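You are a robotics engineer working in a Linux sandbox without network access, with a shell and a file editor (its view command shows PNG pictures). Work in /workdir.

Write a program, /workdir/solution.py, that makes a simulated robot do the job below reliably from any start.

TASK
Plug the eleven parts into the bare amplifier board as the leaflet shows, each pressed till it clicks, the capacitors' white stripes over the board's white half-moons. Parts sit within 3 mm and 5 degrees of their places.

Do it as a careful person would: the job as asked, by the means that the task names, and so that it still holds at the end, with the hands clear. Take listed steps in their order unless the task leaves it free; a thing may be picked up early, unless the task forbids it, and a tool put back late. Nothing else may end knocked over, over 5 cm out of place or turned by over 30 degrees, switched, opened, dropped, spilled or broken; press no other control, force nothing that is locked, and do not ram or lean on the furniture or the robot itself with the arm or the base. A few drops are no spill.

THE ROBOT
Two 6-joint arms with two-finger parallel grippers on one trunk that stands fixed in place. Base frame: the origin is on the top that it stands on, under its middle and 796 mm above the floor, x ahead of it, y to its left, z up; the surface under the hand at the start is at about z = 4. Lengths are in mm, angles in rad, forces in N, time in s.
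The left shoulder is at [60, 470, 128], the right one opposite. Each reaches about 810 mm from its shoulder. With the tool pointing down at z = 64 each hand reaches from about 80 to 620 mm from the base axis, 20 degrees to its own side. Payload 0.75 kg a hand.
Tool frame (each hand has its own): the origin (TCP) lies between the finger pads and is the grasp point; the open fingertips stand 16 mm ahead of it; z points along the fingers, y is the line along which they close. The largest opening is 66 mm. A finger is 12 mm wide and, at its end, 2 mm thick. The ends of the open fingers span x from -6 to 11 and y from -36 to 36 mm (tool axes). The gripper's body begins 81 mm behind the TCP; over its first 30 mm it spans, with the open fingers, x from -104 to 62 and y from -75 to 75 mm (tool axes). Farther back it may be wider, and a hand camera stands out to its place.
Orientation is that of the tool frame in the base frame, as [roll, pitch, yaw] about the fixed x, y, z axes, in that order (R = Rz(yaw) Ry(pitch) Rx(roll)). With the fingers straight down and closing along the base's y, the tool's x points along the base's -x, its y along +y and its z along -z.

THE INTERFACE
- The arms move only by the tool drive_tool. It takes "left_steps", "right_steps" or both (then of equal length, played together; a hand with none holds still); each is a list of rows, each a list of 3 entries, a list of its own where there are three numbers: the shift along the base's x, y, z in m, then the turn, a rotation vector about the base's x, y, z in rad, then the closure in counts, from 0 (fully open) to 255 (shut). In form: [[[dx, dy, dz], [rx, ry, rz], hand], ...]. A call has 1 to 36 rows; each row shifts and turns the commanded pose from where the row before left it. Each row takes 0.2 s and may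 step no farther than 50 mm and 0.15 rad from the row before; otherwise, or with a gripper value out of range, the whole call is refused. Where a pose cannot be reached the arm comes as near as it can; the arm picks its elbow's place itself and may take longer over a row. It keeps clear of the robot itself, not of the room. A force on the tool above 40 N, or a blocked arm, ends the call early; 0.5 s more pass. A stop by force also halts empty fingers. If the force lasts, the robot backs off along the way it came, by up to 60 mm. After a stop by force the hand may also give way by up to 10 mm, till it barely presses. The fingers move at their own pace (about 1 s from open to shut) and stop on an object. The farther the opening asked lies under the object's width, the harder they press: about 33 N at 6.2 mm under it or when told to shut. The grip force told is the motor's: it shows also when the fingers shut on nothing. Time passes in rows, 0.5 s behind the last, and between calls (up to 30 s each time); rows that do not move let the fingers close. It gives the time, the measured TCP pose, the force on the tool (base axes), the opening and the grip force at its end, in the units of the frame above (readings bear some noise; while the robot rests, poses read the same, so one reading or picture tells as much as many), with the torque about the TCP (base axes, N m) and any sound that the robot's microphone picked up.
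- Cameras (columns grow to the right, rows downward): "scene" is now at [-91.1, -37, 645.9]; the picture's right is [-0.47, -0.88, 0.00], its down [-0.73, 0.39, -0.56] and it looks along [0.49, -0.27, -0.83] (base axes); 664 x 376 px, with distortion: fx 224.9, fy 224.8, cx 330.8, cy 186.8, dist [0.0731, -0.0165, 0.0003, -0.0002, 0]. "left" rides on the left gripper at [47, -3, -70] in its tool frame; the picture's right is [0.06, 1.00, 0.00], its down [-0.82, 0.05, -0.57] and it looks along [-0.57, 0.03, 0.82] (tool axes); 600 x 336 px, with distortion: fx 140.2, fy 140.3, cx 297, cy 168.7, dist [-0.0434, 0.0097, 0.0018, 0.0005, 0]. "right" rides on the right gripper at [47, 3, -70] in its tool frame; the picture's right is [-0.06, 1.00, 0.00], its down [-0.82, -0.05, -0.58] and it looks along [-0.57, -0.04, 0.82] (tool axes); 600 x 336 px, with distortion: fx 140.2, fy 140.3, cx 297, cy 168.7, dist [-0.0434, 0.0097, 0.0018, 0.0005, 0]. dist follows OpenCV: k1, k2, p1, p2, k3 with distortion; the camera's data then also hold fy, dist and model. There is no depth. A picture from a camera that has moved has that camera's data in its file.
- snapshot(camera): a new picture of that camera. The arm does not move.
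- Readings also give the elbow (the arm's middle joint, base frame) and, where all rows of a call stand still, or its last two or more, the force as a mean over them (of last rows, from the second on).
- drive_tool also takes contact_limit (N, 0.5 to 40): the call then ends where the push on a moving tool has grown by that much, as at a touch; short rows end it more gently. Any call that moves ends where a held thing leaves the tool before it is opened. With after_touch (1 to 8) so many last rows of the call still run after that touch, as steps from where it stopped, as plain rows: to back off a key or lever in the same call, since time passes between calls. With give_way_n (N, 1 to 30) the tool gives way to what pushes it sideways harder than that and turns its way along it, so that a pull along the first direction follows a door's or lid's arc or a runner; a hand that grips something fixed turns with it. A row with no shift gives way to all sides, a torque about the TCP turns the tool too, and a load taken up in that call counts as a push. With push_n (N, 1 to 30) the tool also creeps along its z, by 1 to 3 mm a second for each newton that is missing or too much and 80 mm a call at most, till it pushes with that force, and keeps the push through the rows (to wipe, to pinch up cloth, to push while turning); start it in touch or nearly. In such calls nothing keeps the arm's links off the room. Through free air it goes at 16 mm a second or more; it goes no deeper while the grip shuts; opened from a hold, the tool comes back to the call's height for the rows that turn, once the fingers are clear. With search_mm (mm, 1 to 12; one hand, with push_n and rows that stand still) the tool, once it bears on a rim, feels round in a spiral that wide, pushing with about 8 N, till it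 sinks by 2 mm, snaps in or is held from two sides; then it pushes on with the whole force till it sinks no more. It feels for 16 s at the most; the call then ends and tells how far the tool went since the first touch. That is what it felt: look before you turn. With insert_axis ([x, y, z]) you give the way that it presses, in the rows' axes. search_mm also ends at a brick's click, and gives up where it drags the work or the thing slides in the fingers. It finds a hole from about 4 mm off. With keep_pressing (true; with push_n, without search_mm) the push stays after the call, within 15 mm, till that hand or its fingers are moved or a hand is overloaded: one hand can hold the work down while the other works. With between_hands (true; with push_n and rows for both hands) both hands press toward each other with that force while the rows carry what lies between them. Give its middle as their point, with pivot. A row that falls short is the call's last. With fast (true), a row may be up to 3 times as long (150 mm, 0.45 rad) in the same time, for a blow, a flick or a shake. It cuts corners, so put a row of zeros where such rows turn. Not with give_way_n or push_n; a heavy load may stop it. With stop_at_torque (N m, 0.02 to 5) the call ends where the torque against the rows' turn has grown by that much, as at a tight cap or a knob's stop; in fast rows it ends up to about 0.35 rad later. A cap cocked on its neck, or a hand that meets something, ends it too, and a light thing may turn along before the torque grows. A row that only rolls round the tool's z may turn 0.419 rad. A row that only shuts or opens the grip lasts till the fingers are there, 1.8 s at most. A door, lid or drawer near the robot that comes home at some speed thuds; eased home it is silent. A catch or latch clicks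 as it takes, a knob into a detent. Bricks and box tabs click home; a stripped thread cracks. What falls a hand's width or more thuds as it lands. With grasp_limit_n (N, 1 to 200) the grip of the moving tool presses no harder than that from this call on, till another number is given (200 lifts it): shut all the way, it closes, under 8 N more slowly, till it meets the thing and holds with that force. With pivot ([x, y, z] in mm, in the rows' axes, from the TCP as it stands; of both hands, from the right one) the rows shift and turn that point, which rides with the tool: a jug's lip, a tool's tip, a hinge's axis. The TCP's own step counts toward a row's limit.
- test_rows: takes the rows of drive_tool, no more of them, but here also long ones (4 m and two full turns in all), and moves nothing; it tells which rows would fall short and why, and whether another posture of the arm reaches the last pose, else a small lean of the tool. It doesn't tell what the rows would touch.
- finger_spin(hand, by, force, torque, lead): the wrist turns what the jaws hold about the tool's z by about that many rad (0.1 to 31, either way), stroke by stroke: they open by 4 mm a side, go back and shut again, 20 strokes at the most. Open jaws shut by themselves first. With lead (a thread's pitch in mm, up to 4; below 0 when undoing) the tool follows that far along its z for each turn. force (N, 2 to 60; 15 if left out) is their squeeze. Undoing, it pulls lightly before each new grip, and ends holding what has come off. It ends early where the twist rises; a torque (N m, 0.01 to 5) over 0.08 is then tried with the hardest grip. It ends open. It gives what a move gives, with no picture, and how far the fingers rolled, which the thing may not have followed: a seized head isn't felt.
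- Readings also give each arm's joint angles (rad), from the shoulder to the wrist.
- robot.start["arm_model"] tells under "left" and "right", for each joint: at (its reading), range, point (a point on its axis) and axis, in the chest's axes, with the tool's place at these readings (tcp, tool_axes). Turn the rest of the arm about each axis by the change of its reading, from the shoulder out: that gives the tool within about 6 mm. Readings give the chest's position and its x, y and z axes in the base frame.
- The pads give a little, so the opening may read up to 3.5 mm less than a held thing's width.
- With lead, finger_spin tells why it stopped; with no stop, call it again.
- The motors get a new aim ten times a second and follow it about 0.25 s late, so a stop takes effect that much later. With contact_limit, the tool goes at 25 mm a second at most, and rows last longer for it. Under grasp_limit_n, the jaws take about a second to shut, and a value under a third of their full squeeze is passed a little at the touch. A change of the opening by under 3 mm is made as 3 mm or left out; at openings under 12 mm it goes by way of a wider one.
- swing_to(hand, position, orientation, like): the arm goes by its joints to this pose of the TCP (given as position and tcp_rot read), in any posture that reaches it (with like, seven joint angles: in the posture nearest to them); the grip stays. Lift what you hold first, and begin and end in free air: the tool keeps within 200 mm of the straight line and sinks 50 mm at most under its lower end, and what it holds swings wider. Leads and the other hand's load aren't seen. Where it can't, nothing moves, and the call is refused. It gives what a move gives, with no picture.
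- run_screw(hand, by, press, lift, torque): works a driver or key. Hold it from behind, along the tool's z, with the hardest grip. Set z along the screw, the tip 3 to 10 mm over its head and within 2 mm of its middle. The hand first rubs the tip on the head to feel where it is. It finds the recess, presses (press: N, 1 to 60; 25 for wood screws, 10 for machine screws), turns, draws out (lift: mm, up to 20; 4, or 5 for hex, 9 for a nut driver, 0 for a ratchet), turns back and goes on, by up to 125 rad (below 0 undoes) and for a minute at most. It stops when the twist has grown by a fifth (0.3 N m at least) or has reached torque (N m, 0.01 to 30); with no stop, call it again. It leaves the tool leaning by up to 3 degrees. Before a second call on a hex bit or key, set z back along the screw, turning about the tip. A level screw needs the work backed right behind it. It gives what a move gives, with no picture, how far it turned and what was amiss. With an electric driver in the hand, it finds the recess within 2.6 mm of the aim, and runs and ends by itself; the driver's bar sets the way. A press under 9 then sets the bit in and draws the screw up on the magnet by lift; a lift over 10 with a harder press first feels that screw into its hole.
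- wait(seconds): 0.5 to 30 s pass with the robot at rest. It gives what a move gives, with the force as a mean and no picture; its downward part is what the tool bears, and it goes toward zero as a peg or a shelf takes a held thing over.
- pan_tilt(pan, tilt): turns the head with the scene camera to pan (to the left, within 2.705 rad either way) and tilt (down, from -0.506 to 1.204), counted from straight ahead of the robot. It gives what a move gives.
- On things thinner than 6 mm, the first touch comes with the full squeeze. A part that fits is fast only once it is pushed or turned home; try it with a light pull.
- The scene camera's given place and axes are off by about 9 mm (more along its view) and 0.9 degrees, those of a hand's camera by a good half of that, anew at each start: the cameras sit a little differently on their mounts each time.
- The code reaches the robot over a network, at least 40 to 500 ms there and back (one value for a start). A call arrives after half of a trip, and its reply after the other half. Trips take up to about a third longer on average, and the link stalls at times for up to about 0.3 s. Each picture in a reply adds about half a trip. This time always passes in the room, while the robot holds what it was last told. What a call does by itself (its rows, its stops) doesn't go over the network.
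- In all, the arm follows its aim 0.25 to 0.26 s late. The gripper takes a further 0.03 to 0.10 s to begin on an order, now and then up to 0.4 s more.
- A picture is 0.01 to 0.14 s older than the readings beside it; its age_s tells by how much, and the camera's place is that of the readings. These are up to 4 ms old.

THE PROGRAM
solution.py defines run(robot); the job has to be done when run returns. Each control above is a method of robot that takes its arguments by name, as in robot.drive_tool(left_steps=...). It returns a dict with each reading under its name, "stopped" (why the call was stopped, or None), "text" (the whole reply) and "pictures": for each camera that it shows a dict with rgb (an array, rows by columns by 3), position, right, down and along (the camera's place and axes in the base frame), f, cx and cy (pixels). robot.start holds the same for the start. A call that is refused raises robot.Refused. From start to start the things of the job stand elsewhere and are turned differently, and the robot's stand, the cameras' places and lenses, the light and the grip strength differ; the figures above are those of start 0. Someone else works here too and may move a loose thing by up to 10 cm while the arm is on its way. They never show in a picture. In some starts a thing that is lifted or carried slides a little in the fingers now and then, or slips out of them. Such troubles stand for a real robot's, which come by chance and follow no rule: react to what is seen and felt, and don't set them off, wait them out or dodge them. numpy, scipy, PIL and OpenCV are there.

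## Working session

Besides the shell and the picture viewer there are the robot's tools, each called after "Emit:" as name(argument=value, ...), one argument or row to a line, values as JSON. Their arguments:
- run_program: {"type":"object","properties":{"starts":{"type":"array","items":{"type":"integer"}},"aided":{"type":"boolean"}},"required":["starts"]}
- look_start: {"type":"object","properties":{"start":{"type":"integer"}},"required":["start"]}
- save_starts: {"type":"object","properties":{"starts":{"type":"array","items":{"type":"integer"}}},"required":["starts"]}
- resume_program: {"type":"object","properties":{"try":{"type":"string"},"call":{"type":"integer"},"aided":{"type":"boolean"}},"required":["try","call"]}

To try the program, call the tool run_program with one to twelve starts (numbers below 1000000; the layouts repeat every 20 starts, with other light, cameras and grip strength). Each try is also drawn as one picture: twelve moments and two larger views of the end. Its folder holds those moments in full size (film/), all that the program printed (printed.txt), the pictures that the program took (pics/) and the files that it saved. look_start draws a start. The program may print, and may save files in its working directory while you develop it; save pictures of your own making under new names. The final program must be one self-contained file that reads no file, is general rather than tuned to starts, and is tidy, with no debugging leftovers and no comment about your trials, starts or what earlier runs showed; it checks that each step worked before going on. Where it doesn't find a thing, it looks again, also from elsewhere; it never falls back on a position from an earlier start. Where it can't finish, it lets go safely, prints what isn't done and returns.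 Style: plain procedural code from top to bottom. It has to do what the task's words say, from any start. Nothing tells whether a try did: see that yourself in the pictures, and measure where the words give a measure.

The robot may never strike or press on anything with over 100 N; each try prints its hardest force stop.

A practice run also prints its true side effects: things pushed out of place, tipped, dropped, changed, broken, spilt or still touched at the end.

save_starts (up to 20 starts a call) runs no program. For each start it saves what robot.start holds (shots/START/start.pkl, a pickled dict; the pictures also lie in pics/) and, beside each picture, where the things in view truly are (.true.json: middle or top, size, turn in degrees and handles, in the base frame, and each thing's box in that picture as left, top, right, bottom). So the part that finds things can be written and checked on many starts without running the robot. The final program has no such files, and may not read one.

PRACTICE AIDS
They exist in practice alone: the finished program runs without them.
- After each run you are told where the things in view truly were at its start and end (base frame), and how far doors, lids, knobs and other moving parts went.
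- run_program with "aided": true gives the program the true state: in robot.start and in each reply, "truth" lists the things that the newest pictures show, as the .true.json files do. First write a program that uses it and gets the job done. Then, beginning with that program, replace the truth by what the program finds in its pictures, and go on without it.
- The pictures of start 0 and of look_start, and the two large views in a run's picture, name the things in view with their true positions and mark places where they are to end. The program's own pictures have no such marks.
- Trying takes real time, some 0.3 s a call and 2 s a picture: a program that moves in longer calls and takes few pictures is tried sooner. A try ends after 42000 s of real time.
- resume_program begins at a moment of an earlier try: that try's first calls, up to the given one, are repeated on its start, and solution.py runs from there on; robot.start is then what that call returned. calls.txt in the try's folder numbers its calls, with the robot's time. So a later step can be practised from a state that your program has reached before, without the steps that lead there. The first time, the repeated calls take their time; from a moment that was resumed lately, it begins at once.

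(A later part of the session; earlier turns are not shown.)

```bash
cd /workdir && cat src/30_see.py src/40_shapes.py
```

```text
# ---------------------------------------------------------------- cameras

CAMERA_MOUNTS = {'left': pose((47.5, -3.1, -70.7), (-0.4899, -0.4615, 1.4593)),
                 'right': pose((47.5, 2.5, -69.2), (-0.4687, -0.4981, 1.5741))}
MOUNT_ERRORS = np.array([3.5, 3.5, 6, 0.008, 0.008, 0.008])


def project(view, points, camera=None):
    """The pixels (column, row) at which a view shows points."""
    camera = view['camera'] if camera is None else camera
    local = (points - camera[:3, 3]) @ camera[:3, :3]
    depth = np.maximum(local[..., 2], 1e-3)
    x, y = local[..., 0] / depth, local[..., 1] / depth
    k1, k2, p1, p2, k3 = view['dist']
    r2 = np.minimum(x * x + y * y, 9 if view['hand'] else 3.5)
    scale = 1 + r2 * (k1 + r2 * (k2 + r2 * k3))
    return np.stack([view['f'] * (x * scale + 2 * p1 * x * y + p2 * (r2 + 2 * x * x)) + view['cx'],
                     view['fy'] * (y * scale + p1 * (r2 + 2 * y * y) + 2 * p2 * x * y) + view['cy']], -1)


def pixel_rays(view):
    """The direction that each pixel of a hand's camera looks in, in the camera's axes."""
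    arm = ARM[view['hand']]
    if 'rays' not in arm:
        rows, columns = np.indices(view['rgb'].shape[:2])
        lens = np.array([[view['f'], 0, view['cx']], [0, view['fy'], view['cy']], [0, 0, 1]])
        flat = cv2.undistortPointsIter(np.stack([columns, rows], -1).reshape(-1, 1, 2).astype(float), lens,
                                       np.array(view['dist']), None, None, (cv2.TERM_CRITERIA_COUNT, 40, 0))
        arm['rays'] = np.dstack([flat.reshape(*rows.shape, 2), np.ones(rows.shape)]).astype(np.float32)
    return arm['rays']


def cover(view, points, camera=None):
    """The pixels that a convex thing covers."""
    camera = view['camera'] if camera is None else camera
    mask = np.zeros(view['rgb'].shape[:2], np.uint8)
    local = apply(inverse(camera), points)
    if local[:, 2].min() > 3:
        ring = points[cv2.convexHull((local[:, :2] / local[:, 2:]).astype(np.float32), returnPoints=False)[:, 0]]
        outline = np.concatenate([np.linspace(a, b, 8) for a, b in zip(ring, np.roll(ring, -1, 0))])
        cv2.fillPoly(mask, [np.round(np.clip(project(view, outline, camera), -2000, 2000) * 8).astype(np.int32)], 1, shift=3)
    return mask > 0


def grown(mask, pixels):
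    return cv2.dilate(mask.astype(np.uint8), cv2.getStructuringElement(cv2.MORPH_ELLIPSE, (2 * pixels + 1,) * 2)) > 0


def unhidden(view):
    """The pixels of a hand's picture that its own gripper leaves free."""
    hidden = pixel_rays(view)[..., 1] > 1.05
    hidden[[0, -1]] = hidden[:, [0, -1]] = True
    for side in (1, -1):
        sections = [finger_section(section, view['opening'], side) for section in FINGER]
        for near, far in zip(sections, sections[1:]):
            hidden = hidden | cover(view, np.r_[near, far], ARM[view['hand']]['eye'])
        tip = project(view, sections[1][0], ARM[view['hand']]['eye']).astype(int)
        hidden[tip[1]:, slice(tip[0] + 25, None) if side > 0 else slice(0, max(tip[0] - 25, 0))] = True
    return ~grown(hidden, 2)


def place_view(view):
    """Works out where a hand's picture was taken from, by the present calibration."""
    view['tool'] = tool_pose(view['hand'], view['joints'])
    view['camera'] = view['tool'] @ ARM[view['hand']]['eye']
    view['free'] = unhidden(view)
    hue = ARM[view['hand']]['tint']
    view['white'] = hue * np.percentile((view['rgb'][view['free']][::7] / hue).min(1), 85).astype(np.float32)
    return view


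def tint(views):
    """The colour cast of a camera, from the brightest pale things in its pictures."""
    casts = []
    for view in views:
        pixels = view['rgb'][view['free'] & (view['rgb'].max(2) < 253)][::7]
        white = np.median(pixels[pixels.min(1) >= np.percentile(pixels.min(1), 75)], 0)
        casts.append(white / white[1])
    return np.median(casts, 0).astype(np.float32)


def look(name):
    """Takes a picture with a hand's camera or the scene camera."""
    picture = listen(WORLD['robot'].snapshot(camera=name))['pictures'][name]
    view = {key: picture[key] for key in ('rgb', 'f', 'fy', 'cx', 'cy', 'dist')}
    if name in HANDS:
        return place_view(dict(view, hand=name, joints=ARM[name]['joints'].copy(), opening=ARM[name]['opening']))
    axes = Rotation.from_matrix(np.c_[picture['right'], picture['down'], picture['along']])
    return dict(view, hand=None, camera=pose(picture['position'], axes.as_rotvec()),
                free=np.ones(picture['rgb'].shape[:2], bool))


def sample(view, points, image=None):
    """The colours at a grid of points, and which of these points the view shows."""
    pixels = project(view, points).astype(np.float32)
    colours = cv2.remap(view['rgb'] if image is None else image, pixels[..., 0], pixels[..., 1], cv2.INTER_LINEAR)
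    shown = cv2.remap(view['free'].astype(np.uint8), pixels[..., 0], pixels[..., 1], cv2.INTER_NEAREST) > 0
    return colours.astype(np.float32), shown


def plane(frame, xs, ys):
    """A grid of points in the x-y plane of a frame."""
    return apply(frame, corners(xs, ys, [0])).reshape(len(xs), len(ys), 3)


def aimed(hand, point, distance, attitude, drop):
    """The tool's pose with this attitude whose camera has a point so many degrees below the fingertips."""
    sight = apply(attitude @ ARM[hand]['eye'] @ turn('x', drop), [0, 0, distance]) - attitude[:3, 3]
    result = attitude.copy()
    result[:3, 3] = point - sight
    return result


# ---------------------------------------------------------------- where each camera sits on its hand

FINGER_EDGES = (((-22, 5.8, -40), (-2.2, 0.3, 13.8), 20), ((0.5, 0.1, 16), (6.3, 0.1, 16), 5),
                ((8.6, 2.9, 14.2), (14.9, 15.9, -16.4), 14))


def find_edges(image, pixels, normals, reach):
    """Moves pixels along their normals onto the step from dark to bright; tells where the step is clean."""
    offsets = np.arange(-reach - 4, reach + 4.01, 0.25)
    probes = pixels[:, None] + normals[:, None] * offsets[:, None]
    levels = map_coordinates(image, [probes[..., 1], probes[..., 0]], order=1, mode='nearest')
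    steepest = ((levels[:, 8:] - levels[:, :-8]) * (levels[:, :-8] < 110))[:, 12:-12].argmax(1) + 16
    steps = np.take_along_axis(levels, steepest[:, None] + np.arange(-12, 13), 1)
    dark, bright = steps[:, :3].mean(1), steps[:, -3:].mean(1)
    found = offsets[steepest] + 3.125 - (steps - dark[:, None]).sum(1) / np.maximum(bright - dark, 1) / 4
    return pixels + normals * found[:, None], (bright - dark > 60) & (np.diff(steps).min(1) > -2.5)


def calibrate_eye(hand, views):
    """Finds the camera's pose on the hand from the outline of the fingers; tells whether they were seen well."""
    values = np.zeros(6)
    points = np.concatenate([np.linspace(a, b, count) for a, b, count in FINGER_EDGES])
    along = np.concatenate([np.tile(np.subtract(b, a), (count, 1)) for a, b, count in FINGER_EDGES])

    def eye(unknowns):
        return CAMERA_MOUNTS[hand] @ nudge(unknowns * MOUNT_ERRORS)

    def residuals(unknowns):
        return np.concatenate([((project(view, edge, eye(unknowns)) - pixels) * normals).sum(1) / 0.15
                               for view, edge, pixels, normals in found] + [unknowns])

    for reach in (24, 16, 8, 4, 2):
        found = []
        for view, side in itertools.product(views, (1, -1)):
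            edge = (points + [0, view['opening'] / 2, 0]) * [1, side, 1]
            pixels = project(view, edge, eye(values))
            tangents = project(view, edge + along * [1, side, 1] * 1e-3, eye(values)) - pixels
            normals = side * tangents[:, ::-1] * [1, -1] / np.linalg.norm(tangents, axis=1)[:, None]
            pixels, clean = find_edges(view['rgb'].max(2).astype(np.float32), pixels, normals, reach)
            found.append((view, edge[clean], pixels[clean], normals[clean]))
        values = fit(residuals, values, 6)
    ARM[hand]['eye'] = eye(values)
    return np.sum(np.abs(residuals(values)) < 2.5) > 70


# ---------------------------------------------------------------- the board

# The board's frame lies in the middle of its top, with x toward the leaflet and y to the left.
BOARD_TOP = 25.0
BOARD_SIZE = (55, 84)
# Kind of part, the middle of its place, the distance of its two holes, and the printed outline's size along x and y.
SITES = (('terminal', -36, -20, 15, 14.7, 26.8), ('terminal', -36, -64, 15, 14.7, 26.8),
         ('relay', -36, 62, 13, 18.2, 21.7), ('relay', -36, 22, 13, 18.2, 21.7),
         ('film capacitor', 0, 10, 17.5, 14.7, 26), ('choke', 0, 58, 8, 19.7, 19.7),
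         ('blue capacitor', 0, -46, 7, 19.8, 19.8),
         ('cooler', 36, -66, 11, 24.9, 19.8), ('transformer', 36, 58, 20, 27, 33),
         ('tall capacitor', 36, 10, 10, 24.8, 24.8), ('tall capacitor', 36, -28, 10, 24.8, 24.8))
STRIPED = ('blue capacitor', 'tall capacitor')
PRINT_CELL = 0.2


def board_print():
    """How white each spot of the board is, from -60 to 60 in x and from -90 to 90 in y."""
    xs, ys = np.meshgrid(np.arange(-60, 60.01, PRINT_CELL), np.arange(-90, 90.01, PRINT_CELL), indexing='ij')
    white = np.zeros(xs.shape)

    def inside(distance):
        return np.clip(0.5 - distance / PRINT_CELL, 0, 1)

    for kind, x, y, spacing, depth, width in SITES:
        dx, dy = xs - x, ys - y
        rim = np.hypot(dx, dy) - width / 2 if depth == width else np.maximum(abs(dx) - depth / 2, abs(dy) - width / 2)
        white = np.maximum(white, inside(abs(rim) - 0.35))
        if kind in STRIPED:
            white = np.maximum(white, inside(np.maximum(rim, dy)))
        for radius, level in ((2.9, 0.6), (1.6, -0.15)):
            white += (level - white) * inside(np.hypot(dx, abs(dy) - spacing / 2) - radius)
    return cv2.GaussianBlur(white.astype(np.float32), (0, 0), 1.2)


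BOARD_PRINT = board_print()


def greenness(colours):
    red, green, blue = np.moveaxis(colours, -1, 0)
    return np.clip((green - np.maximum(red, 0.85 * blue)) / (green + 10) * 8 - 1, -1, 1)


def spot_board(view, guess, reach, angles, scales, step):
    """The board's pose near a guess, from its green face; also the picture's scale and the match, up to 1."""
    xs, ys = np.arange(-reach - 70, reach + 70.1, step), np.arange(-reach - 100, reach + 100.1, step)
    colours, shown = sample(view, plane(guess, xs, ys))
    seen = (greenness(colours) * shown).astype(np.float32)
    white = cv2.GaussianBlur(BOARD_PRINT, (0, 0), step / PRINT_CELL / 2)
    best = -1e9, guess, 1.0
    for angle, scale in itertools.product(angles, scales):
        grid = plane(turn('z', -angle), np.arange(-70, 70.1, step), np.arange(-100, 100.1, step)) / scale
        face = 1 - 3 * map_coordinates(white, [(grid[..., 0] + 60) / PRINT_CELL, (grid[..., 1] + 90) / PRINT_CELL], order=1)
        beyond = np.maximum(abs(grid[..., 0]) - BOARD_SIZE[0], abs(grid[..., 1]) - BOARD_SIZE[1])
        model = np.where(beyond < 0, np.maximum(face, -1), -1.0 * (beyond < 10)).astype(np.float32)
        scores = cv2.matchTemplate(seen, model, cv2.TM_CCORR) / np.sqrt(np.abs(model).sum() * 23000 / step**2)
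        _, score, _, (column, row) = cv2.minMaxLoc(scores)
        if score > best[0]:
            best = score, guess @ shift(row * step - reach, column * step - reach) @ turn('z', angle), scale
    return best[1], best[2], best[0]


def align_board(view, camera, usable, blurs):
    """Refines a camera's pose in the board's frame on the print. Gives the pose and its information, or None."""
    smooth = cv2.GaussianBlur(view['rgb'].astype(np.float32), (0, 0), 1.0)
    plain = ((smooth[..., 1] > 1.25 * smooth[..., 0]) | (smooth.min(2) > 90)).astype(np.uint8)
    usable = usable & ~grown(cv2.morphologyEx(plain, cv2.MORPH_CLOSE, np.ones((7, 7), np.uint8)) == 0, 2)
    left, top, width, height = cv2.boundingRect((cover(view, corners((-70, 70), (-100, 100), [0]), camera) & usable).astype(np.uint8))
    if width * height < 900:
        return None
    window = np.s_[top:top + height, left:left + width]
    rays, usable, red = pixel_rays(view)[window], usable[window], view['rgb'][window][..., 0].astype(np.float32)
    for blur in blurs:
        directions = rays @ camera[:3, :3].T.astype(np.float32)
        hits = (camera[:3, 3] - directions * camera[2, 3] / np.minimum(directions[..., 2:], -1e-3)).astype(np.float32)
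        mask = usable & (abs(hits[..., 0]) < BOARD_SIZE[0] - 2) & (abs(hits[..., 1]) < BOARD_SIZE[1] - 2)
        if mask.sum() < 600:
            return None
        fine = cv2.resize((hits[..., :2] + np.float32([60, 90])) / np.float32(PRINT_CELL), None, fx=3, fy=3)
        model = cv2.remap(BOARD_PRINT, fine[..., 1], fine[..., 0], cv2.INTER_LINEAR)
        model, image = cv2.GaussianBlur(cv2.resize(model, (width, height), interpolation=cv2.INTER_AREA), (0, 0), 0.8), red
        if blur:
            share = cv2.GaussianBlur(mask.astype(np.float32), (0, 0), blur) + 1e-6
            model, image = (cv2.GaussianBlur(layer * mask, (0, 0), blur) / share for layer in (model, red))
        points, slope = hits[mask].astype(float), np.stack(np.gradient(model)[::-1], -1)[mask]
        pixels = project(view, points, camera)
        terms = [model[mask], np.ones(len(points)), points[:, 0] / 50, points[:, 1] / 80]
        for step in np.diag([0.1] * 3 + [1e-3] * 3):
            terms.append(((pixels - project(view, points, camera @ nudge(step))) * slope).sum(1) / step.max())
        terms, weights = np.array(terms), np.ones(len(points))
        for _ in range(3):
            normal = (terms * weights) @ terms.T + np.diag([1e-6] * 4 + [1e-4] * 3 + [1] * 3)
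            solution = np.linalg.solve(normal, (terms * weights) @ image[mask])
            misfit = image[mask] - solution @ terms
            weights = 1 / (1 + (misfit / (4 * np.median(abs(misfit)) + 3)) ** 2)
        camera = camera @ nudge(solution[4:] / max(solution[0], 60))
    if np.corrcoef(model[mask], image[mask])[0, 1] < 0.75:
        return None
    spread = np.linalg.inv(normal)[4:, 4:] * (3.5 * misfit.std() / solution[0]) ** 2
    return camera, spread


def board_in_view(view, reach):
    """The camera's pose in the board's frame and its covariance, or None; the board is within reach of where expected."""
    usable = view['free'] & ~parts_mask(view)
    camera = inverse(WORLD['board']) @ view['camera']
    if reach > 4:
        found, scale, _ = spot_board(view, WORLD['board'], reach, (-8, -4, 0, 4, 8), (0.9, 0.95, 1, 1.05, 1.1), 2.0)
        camera = inverse(found) @ view['camera']
        camera[:3, 3] /= scale
    return align_board(view, camera, usable, (4, 3, 2, 2, 1.5, 1, 0.5, 0, 0) if reach > 4 else (2, 1, 0.5, 0, 0))


# ---------------------------------------------------------------- calibrating the arms on the board

# Yaw, pitch and roll of the hands, from straight down, for the pictures of the board.
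CALIBRATION_ATTITUDES = {'right': ((0, -10, 0), (-10, -5, 28), (-40, 8, 0), (-85, -5, -10), (10, -30, -15), (50, 0, 0),
                                   (95, -30, 0), (150, 0, -25)),
                         'left': ((-50, -35, 0), (-10, -10, -30), (25, -5, -35), (-85, -35, 0), (-130, -15, 30),
< truncated lines 280-299 >
...for view, camera, whiten in sightings:
            hand = view['hand']
            expected = tool_pose(hand, view['joints'], errors(unknowns, hand)) @ ARM[hand]['eye']
            misfits.append(whiten @ twist(inverse(board(unknowns) @ camera) @ expected))
        return np.concatenate(misfits)

    values = fit(residuals, np.zeros(4 + 2 * len(ARM_ERRORS)), 4)
    WORLD['board'] = WORLD['bench'] = board(values)
    for hand in HANDS:
        ARM[hand]['errors'] = errors(values, hand)
    return residuals(values)


def standpoint(hand, point, attitude_, nearest, drop, room=25.0):
    """The nearest pose with this attitude from which a hand sees a point, or None."""
    heights, points = widened(height_map(), 10), hand_points(hand)
    for distance in np.arange(nearest, nearest + 260, 15):
        goal = aimed(hand, point, distance, attitude_, drop)
        if reachable(joints_for(hand, goal), 0.05) and headroom(heights, goal, points) > room:
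            return goal
    return None


def calibrate_hand(hand, sightings, rough):
    """Calibrates one camera on its fingers and one arm on the board. Gives the pictures, or None."""
    views = []
    for x, y in ((190, 130), (160, 60), (170, 220)):
        if travel(hand, shift(x, y * SIDE[hand], 140) @ attitude(0, 35)):
            for opening in (26, WIDEST):
                set_opening(hand, opening)
                views.append(look(hand))
            if calibrate_eye(hand, views[-2:]):
                break
    else:
        return None
    count = 0
    for angles in CALIBRATION_ATTITUDES[hand]:
        goal = standpoint(hand, WORLD['board'][:3, 3], attitude(*angles), 150 if count else 220, 28)
        if goal is None or not travel(hand, goal):
            continue
        views.append(look(hand))
        found = board_in_view(views[-1], 24 if count else 60)
        if found is not None:
            whiten = np.linalg.cholesky(np.linalg.inv(found[1] + np.diag([0.15] * 3 + [0.0008] * 3) ** 2)).T
            sightings.append((views[-1], found[0], whiten))
            solve_arms(sightings, rough)
            count += 1
    return views if count >= 3 else None


def find_board():
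    """The board's rough pose from the scene camera, or None."""
    for pan, tilt in ((-0.2, 0.95), (0.3, 0.9), (-0.7, 0.9)):
        read(WORLD['robot'].pan_tilt(pan=pan, tilt=tilt))
        view = look('scene')
        found, _, score = spot_board(view, shift(360, 0, BOARD_TOP), 330, range(-30, 31, 3), [1.0], 3.0)
        if score > 0.5:
            return found
    return None


# ---------------------------------------------------------------- the shapes of the parts

# Colour against white paper, and the least and most light that a face of it may catch.
MATERIALS = {'green': ((0.29, 0.67, 0.33), 0.38, 1.4), 'orange': ((0.99, 0.52, 0.22), 0.4, 1.35),
             'red': ((0.76, 0.25, 0.25), 0.38, 1.45), 'blue': ((0.22, 0.34, 0.68), 0.38, 1.35),
             'yellow': ((0.97, 0.79, 0.18), 0.35, 1.35), 'copper': ((0.6, 0.28, 0.07), 0.5, 1.5),
             'black': ((0.22, 0.21, 0.2), 0.3, 1.5), 'white': ((1.0, 0.98, 0.94), 0.48, 1.35),
             'metal': ((0.85, 0.85, 0.78), 0.42, 1.6), 'pink': ((1.0, 0.7, 0.75), 0.35, 1.35)}
PIN_LENGTH = 6.0


def prism(material, outline, bottom, top):
    """An upright convex solid: its corners, and its faces as rows of outward normal and distance."""
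    outline = np.array(outline, float)
    edges = np.roll(outline, -1, 0) - outline
    normals = edges[:, ::-1] * [1, -1] / np.linalg.norm(edges, axis=1)[:, None]
    sides = np.c_[normals, np.zeros(len(outline)), (normals * outline).sum(1)]
    return {'material': material, 'faces': np.r_[sides, [[0, 0, 1, top], [0, 0, -1, -bottom]]],
            'corners': np.array([(x, y, z) for x, y in outline for z in (bottom, top)])}


def block(material, depth, width, bottom, top, x=0.0, y=0.0):
    return prism(material, np.array([(1, 1), (-1, 1), (-1, -1), (1, -1)]) * (depth / 2, width / 2) + (x, y), bottom, top)


def arc(radius, degrees):
    return radius * np.c_[np.cos(np.radians(degrees)), np.sin(np.radians(degrees))]


def rod(material, diameter, bottom, top, y=0.0, sides=16):
    return prism(material, arc(diameter / 2 * (1 + 3.3 / sides**2), np.arange(sides) * 360 / sides) + (0, y), bottom, top)


def can(material, diameter, height):
    stripe = np.r_[[(0, 0)], arc(diameter / 2 + 0.5, np.linspace(-143.5, -36.5, 8))]
    return [rod(material, diameter, 0, height), prism('white', stripe, 3.4, height + 0.1),
            rod('metal', diameter * 0.67, height - 1, height + 0.2, sides=12)]


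def shape(kind, size, key, solids):
    """A part's frame lies in the middle of its underside, with the pins along y, as on the board."""
    spacing = next(site[3] for site in SITES if site[0] == kind)
    pins = [rod('metal', 1.8, -PIN_LENGTH, 0, y, 5) for y in (-spacing / 2, spacing / 2)]
    points = np.concatenate([solid['corners'] for solid in solids])
    body = points[ConvexHull(points).vertices]
    tips = np.array([(0, y, -PIN_LENGTH) for y in (-spacing / 2, spacing / 2)])
    return {'kind': kind, 'size': np.array(size, float), 'key': key, 'solids': solids + pins, 'body': body, 'tips': tips,
            'hull': np.r_[body, tips], 'middle': np.array([0, 0, size[2] / 2]), 'round': size[0] == size[1],
            'turns': (0,) if kind in STRIPED else (0, 180)}


SHAPES = {part['kind']: part for part in (
    shape('terminal', (12, 24, 16), 'green',
          [block('green', 12, 24, 0, 16)] + [block('black', 12.2, 5.8, 3.2, 7.5, 0, y) for y in (-6, 6)]
          + [rod('metal', 7.2, 15, 17, y, 8) for y in (-6, 6)]),
    shape('relay', (15.5, 19, 18), 'orange', [block('orange', 15.5, 19, 0, 18.1), block('white', 8.5, 12.5, 17, 18.3)]),
    shape('film capacitor', (12, 23, 19), 'red', [block('red', 12, 23, 0, 19)]),
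    shape('choke', (16, 16, 19), 'copper',
          [rod('black', 15.6, 0, 2.6), rod('copper', 15, 2.6, 15.6), rod('black', 15.6, 15.6, 19)]),
    shape('blue capacitor', (13, 13, 22), 'blue', can('blue', 13.1, 21.7)),
    shape('tall capacitor', (18, 18, 31), 'black', can('black', 17.7, 31)),
    shape('cooler', (22, 17, 28), 'metal', [block('black', 20.4, 16, 0, 27), block('white', 20.4, 3.4, 0, 28)]
          + [block('white', 1.6, 17, 0, 28, x) for x in np.linspace(-10.2, 10.2, 6)]),
    shape('transformer', (24, 30, 24), 'yellow',
          [block('black', 24.3, 27.5, 0, 4), block('black', 12.6, 29.6, 1, 23.4), block('yellow', 8.7, 30, 7.6, 23.6),
           block('yellow', 24, 20, 3, 21.4)]))}

# A stand's frame lies in the middle of its top. Its two slots run along y.
SLOTS = (-30, 30)
STAND_SIZE = (58, 75)
STANDS = {colour: {'middle': np.zeros(3), 'hull': corners((-58, 58), (-75, 75), (-12, 0)),
                   'solids': [block(colour, depth, 150, -12, 0, x) for depth, x in ((26, -45), (56, 0), (26, 45))]
                   + [block('black', 4, 150, -12, -0.1, x) for x in SLOTS]} for colour in ('pink', 'white')}
HOLDER = {'hull': corners((-61, 61), (-96, 96), (-21, 0)), 'solids': [block('black', 122, 192, -21, 0)]}


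# ---------------------------------------------------------------- matching shapes to pictures

def patch(view, point, radius, others=(), shade=1.0):
    """A small, undistorted and white-balanced picture round a point, with the nearness of the other things in it."""
    sight = apply(inverse(view['camera']), point)
    distance = np.linalg.norm(sight)
    if sight[2] < 0.35 * distance or distance < radius + 15:
        return None
    axis = np.cross((0, 0, 1), sight / distance)
    camera = view['camera'] @ pose(turn=axis / np.sinc(np.arccos(sight[2] / distance) / np.pi)) @ turn('z', 20)
    pitch = max(sight[2] / distance / view['f'], radius / distance / 60)
    half = int(radius / np.sqrt(distance**2 - radius**2) / pitch) + 6
    steps = np.arange(-half, half + 1) * pitch
    colours, shown = sample(view, plane(camera @ shift(z=1), steps, steps).swapaxes(0, 1))
    piece = {'camera': camera, 'pitch': pitch, 'colours': colours / view['white'], 'shown': shown, 'shade': shade,
             'steps': ((np.arange(4 * half + 2) - 2 * half - 0.5) * pitch / 2).astype(np.float32)}
    piece['others'] = np.zeros((4 * half + 2,) * 2, np.float32)
    for other in others:
        np.maximum(piece['others'], cast(piece, other['shape'], other['pose'])[0], out=piece['others'])
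    return piece


def cast(piece, form, placed):
    """Draws a shape at twice a patch's resolution: the inverse depth, and the number of the face seen (0 for none)."""
    steps, local = piece['steps'], inverse(piece['camera']) @ placed
    nearness, labels = np.zeros((len(steps),) * 2, np.float32), np.zeros((len(steps),) * 2, np.intp)
    first = 1
    for solid in form['solids']:
        numbers = first + np.arange(len(solid['faces']))
        first += len(numbers)
        points = apply(local, solid['corners'])
        flat = points[:, :2] / np.maximum(points[:, 2:], 1e-3)
        (left, top), (right, bottom) = np.searchsorted(steps, [flat.min(0), flat.max(0)])
        if left == right or top == bottom:
            continue
        normals = solid['faces'][:, :3] @ local[:3, :3].T
        distances = solid['faces'][:, 3] + normals @ local[:3, 3]
        a, b, c = (normals / distances[:, None]).astype(np.float32).T[:, :, None, None]
        planes = a * steps[left:right] + (b * steps[top:bottom, None] + c)
        front = planes[distances < 0]
        if len(front):
            near, window = front.min(0), np.s_[top:bottom, left:right]
            hit = (near > planes[distances > 0].max(0)) & (near > nearness[window])
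            nearness[window][hit] = near[hit]
            labels[window][hit] = numbers[distances < 0][front[:, hit].argmin(0)]
    return nearness, labels


def palette(form):
    """The colour and the limits of light for each face number of a shape."""
    if 'palette' not in form:
        rows = [MATERIALS[solid['material']] for solid in form['solids'] for _ in solid['faces']]
        form['palette'] = [np.array(column, np.float32) for column in zip(MATERIALS['black'], *rows)]
    return form['palette']


def compare(piece, form, placed, blur=0.0):
    """How well a placed shape explains a patch: its gain over the bare background, the misfit and the pixels covered.

    Also gives the normal equations for a small move of the shape (about its middle) and a shift of the picture.
    """
    def soften(image, width=np.hypot(0.8, blur)):
        return cv2.GaussianBlur(image, (0, 0), width)

    def shrink(image):
        return soften(cv2.resize(image, piece['shown'].shape, interpolation=cv2.INTER_AREA))

    nearness, labels = cast(piece, form, placed)
    solid = (labels > 0).astype(np.float32)
    covered = shrink(solid)
    hidden = (piece['others'] * 0.99 > nearness) & (labels > 0)
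    usable = piece['shown'] & (shrink(hidden.astype(np.float32)) < 0.1) & (covered > 0.01)
    if usable.sum() < 20:
        return np.zeros(3), np.zeros((9, 9))
    seen = soften(piece['colours'], blur) if blur else piece['colours']
    outside = ((covered < 0.03) & piece['shown']).astype(np.float32)
    spread = sum(soften(np.dstack([seen * outside[..., None], outside]), width) * weight
                 for width, weight in ((1.2, 1), (3.5, 0.01)))
    behind = (spread[..., :3] + 1e-6 * seen[outside > 0].sum(0) / (outside.sum() + 1)) / (spread[..., 3:] + 1e-6)
    base, dimmest, brightest = palette(form)
    counted = np.where(usable.repeat(2, 0).repeat(2, 1), labels, 0).ravel()
    counts = np.bincount(counted, minlength=len(base))[:, None]
    colours, misfit = np.zeros(base.shape, np.float32), seen
    for _ in range(3):
        fine = misfit.repeat(2, 0).repeat(2, 1).reshape(-1, 3)
        colours += np.stack([np.bincount(counted, channel, len(base)) for channel in fine.T], 1) / np.maximum(counts, 1)
        lit = base * np.clip((colours * base).sum(1) / (base * base).sum(1), dimmest * piece['shade'], brightest)[:, None]
        allowed = 0.05 + 0.08 * lit.max(1)
        colours = lit + (colours - lit) / np.maximum(1, np.linalg.norm(colours - lit, axis=1) / allowed)[:, None]
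        colours[0] = 0
        front = shrink(colours[labels])
        misfit = seen - front - (1 - covered[..., None]) * behind
    errors = (misfit[usable] ** 2).sum(1) / 0.1**2
    gain = np.log1p(((seen - behind)[usable] ** 2).sum(1) / 0.1**2) - np.log1p(errors)
    verdict = np.array([gain.sum(), np.log1p(errors) @ covered[usable], covered[usable].sum()])
    down, across = ((np.gradient(front, axis=axis) - np.gradient(covered, axis=axis)[..., None] * behind)[usable]
                    for axis in (0, 1))
    rows, columns = (np.argwhere(usable).T - len(usable) // 2) * piece['pitch']
    depths = covered[usable] / shrink(nearness)[usable]
    rays = np.c_[columns, rows, np.ones(len(rows))]
    slopes = np.stack([across, down, -across * columns[:, None] - down * rows[:, None]], -1) @ piece['camera'][:3, :3].T
    slopes /= -(depths * piece['pitch'])[:, None, None]
    levers = apply(piece['camera'], rays * depths[:, None]) - apply(placed, form['middle'])
    terms = np.concatenate([slopes, np.cross(levers[:, None], slopes), -across[..., None], -down[..., None],
                            misfit[usable][..., None]], -1) / np.sqrt(1 + errors)[:, None, None] / (0.2 * (1 + blur))
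    return verdict, terms.reshape(-1, 9).T @ terms.reshape(-1, 9)


def match(pieces, form, prior, spreads, blurs, start=None, slack=0.6):
    """Fits a shape's pose to patches, near a prior with these spreads (mm and rad, along the axes of the frame).

    Each picture may be off by some pixels of slack. Gives the pose, and the sums of what compare() tells.
    """
    placed, verdict = prior if start is None else start, np.zeros(3)
    cameras = [piece['camera'] for piece in pieces]
    pieces, offsets = [dict(piece) for piece in pieces], np.zeros((len(pieces), 2))
    weights = 1 / np.r_[spreads, [slack] * offsets.size] ** 2
    for blur in blurs:
        middle = apply(placed, form['middle'])
        strayed = np.r_[middle - apply(prior, form['middle']), twist(placed @ inverse(prior))[3:], offsets.ravel()]
        normal, pull, verdict = np.diag(weights), -weights * strayed, np.zeros(3)
        for k, piece in enumerate(pieces):
            numbers, equations = compare(piece, form, placed, blur)
            unknowns = np.r_[0:6, 6 + 2 * k, 7 + 2 * k]
            normal[np.ix_(unknowns, unknowns)] += equations[:8, :8]
            pull[unknowns] += equations[:8, 8]
            verdict += numbers
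        step = np.linalg.solve(normal, pull) * 1.2
        placed = shift(*middle) @ nudge(step) @ shift(*-middle) @ placed
        offsets += step[6:].reshape(-1, 2)
        for piece, camera, (across, down) in zip(pieces, cameras, offsets):
            piece['camera'] = camera @ pose(turn=np.array([down, -across, 0]) * piece['pitch'])
    return placed, verdict
```

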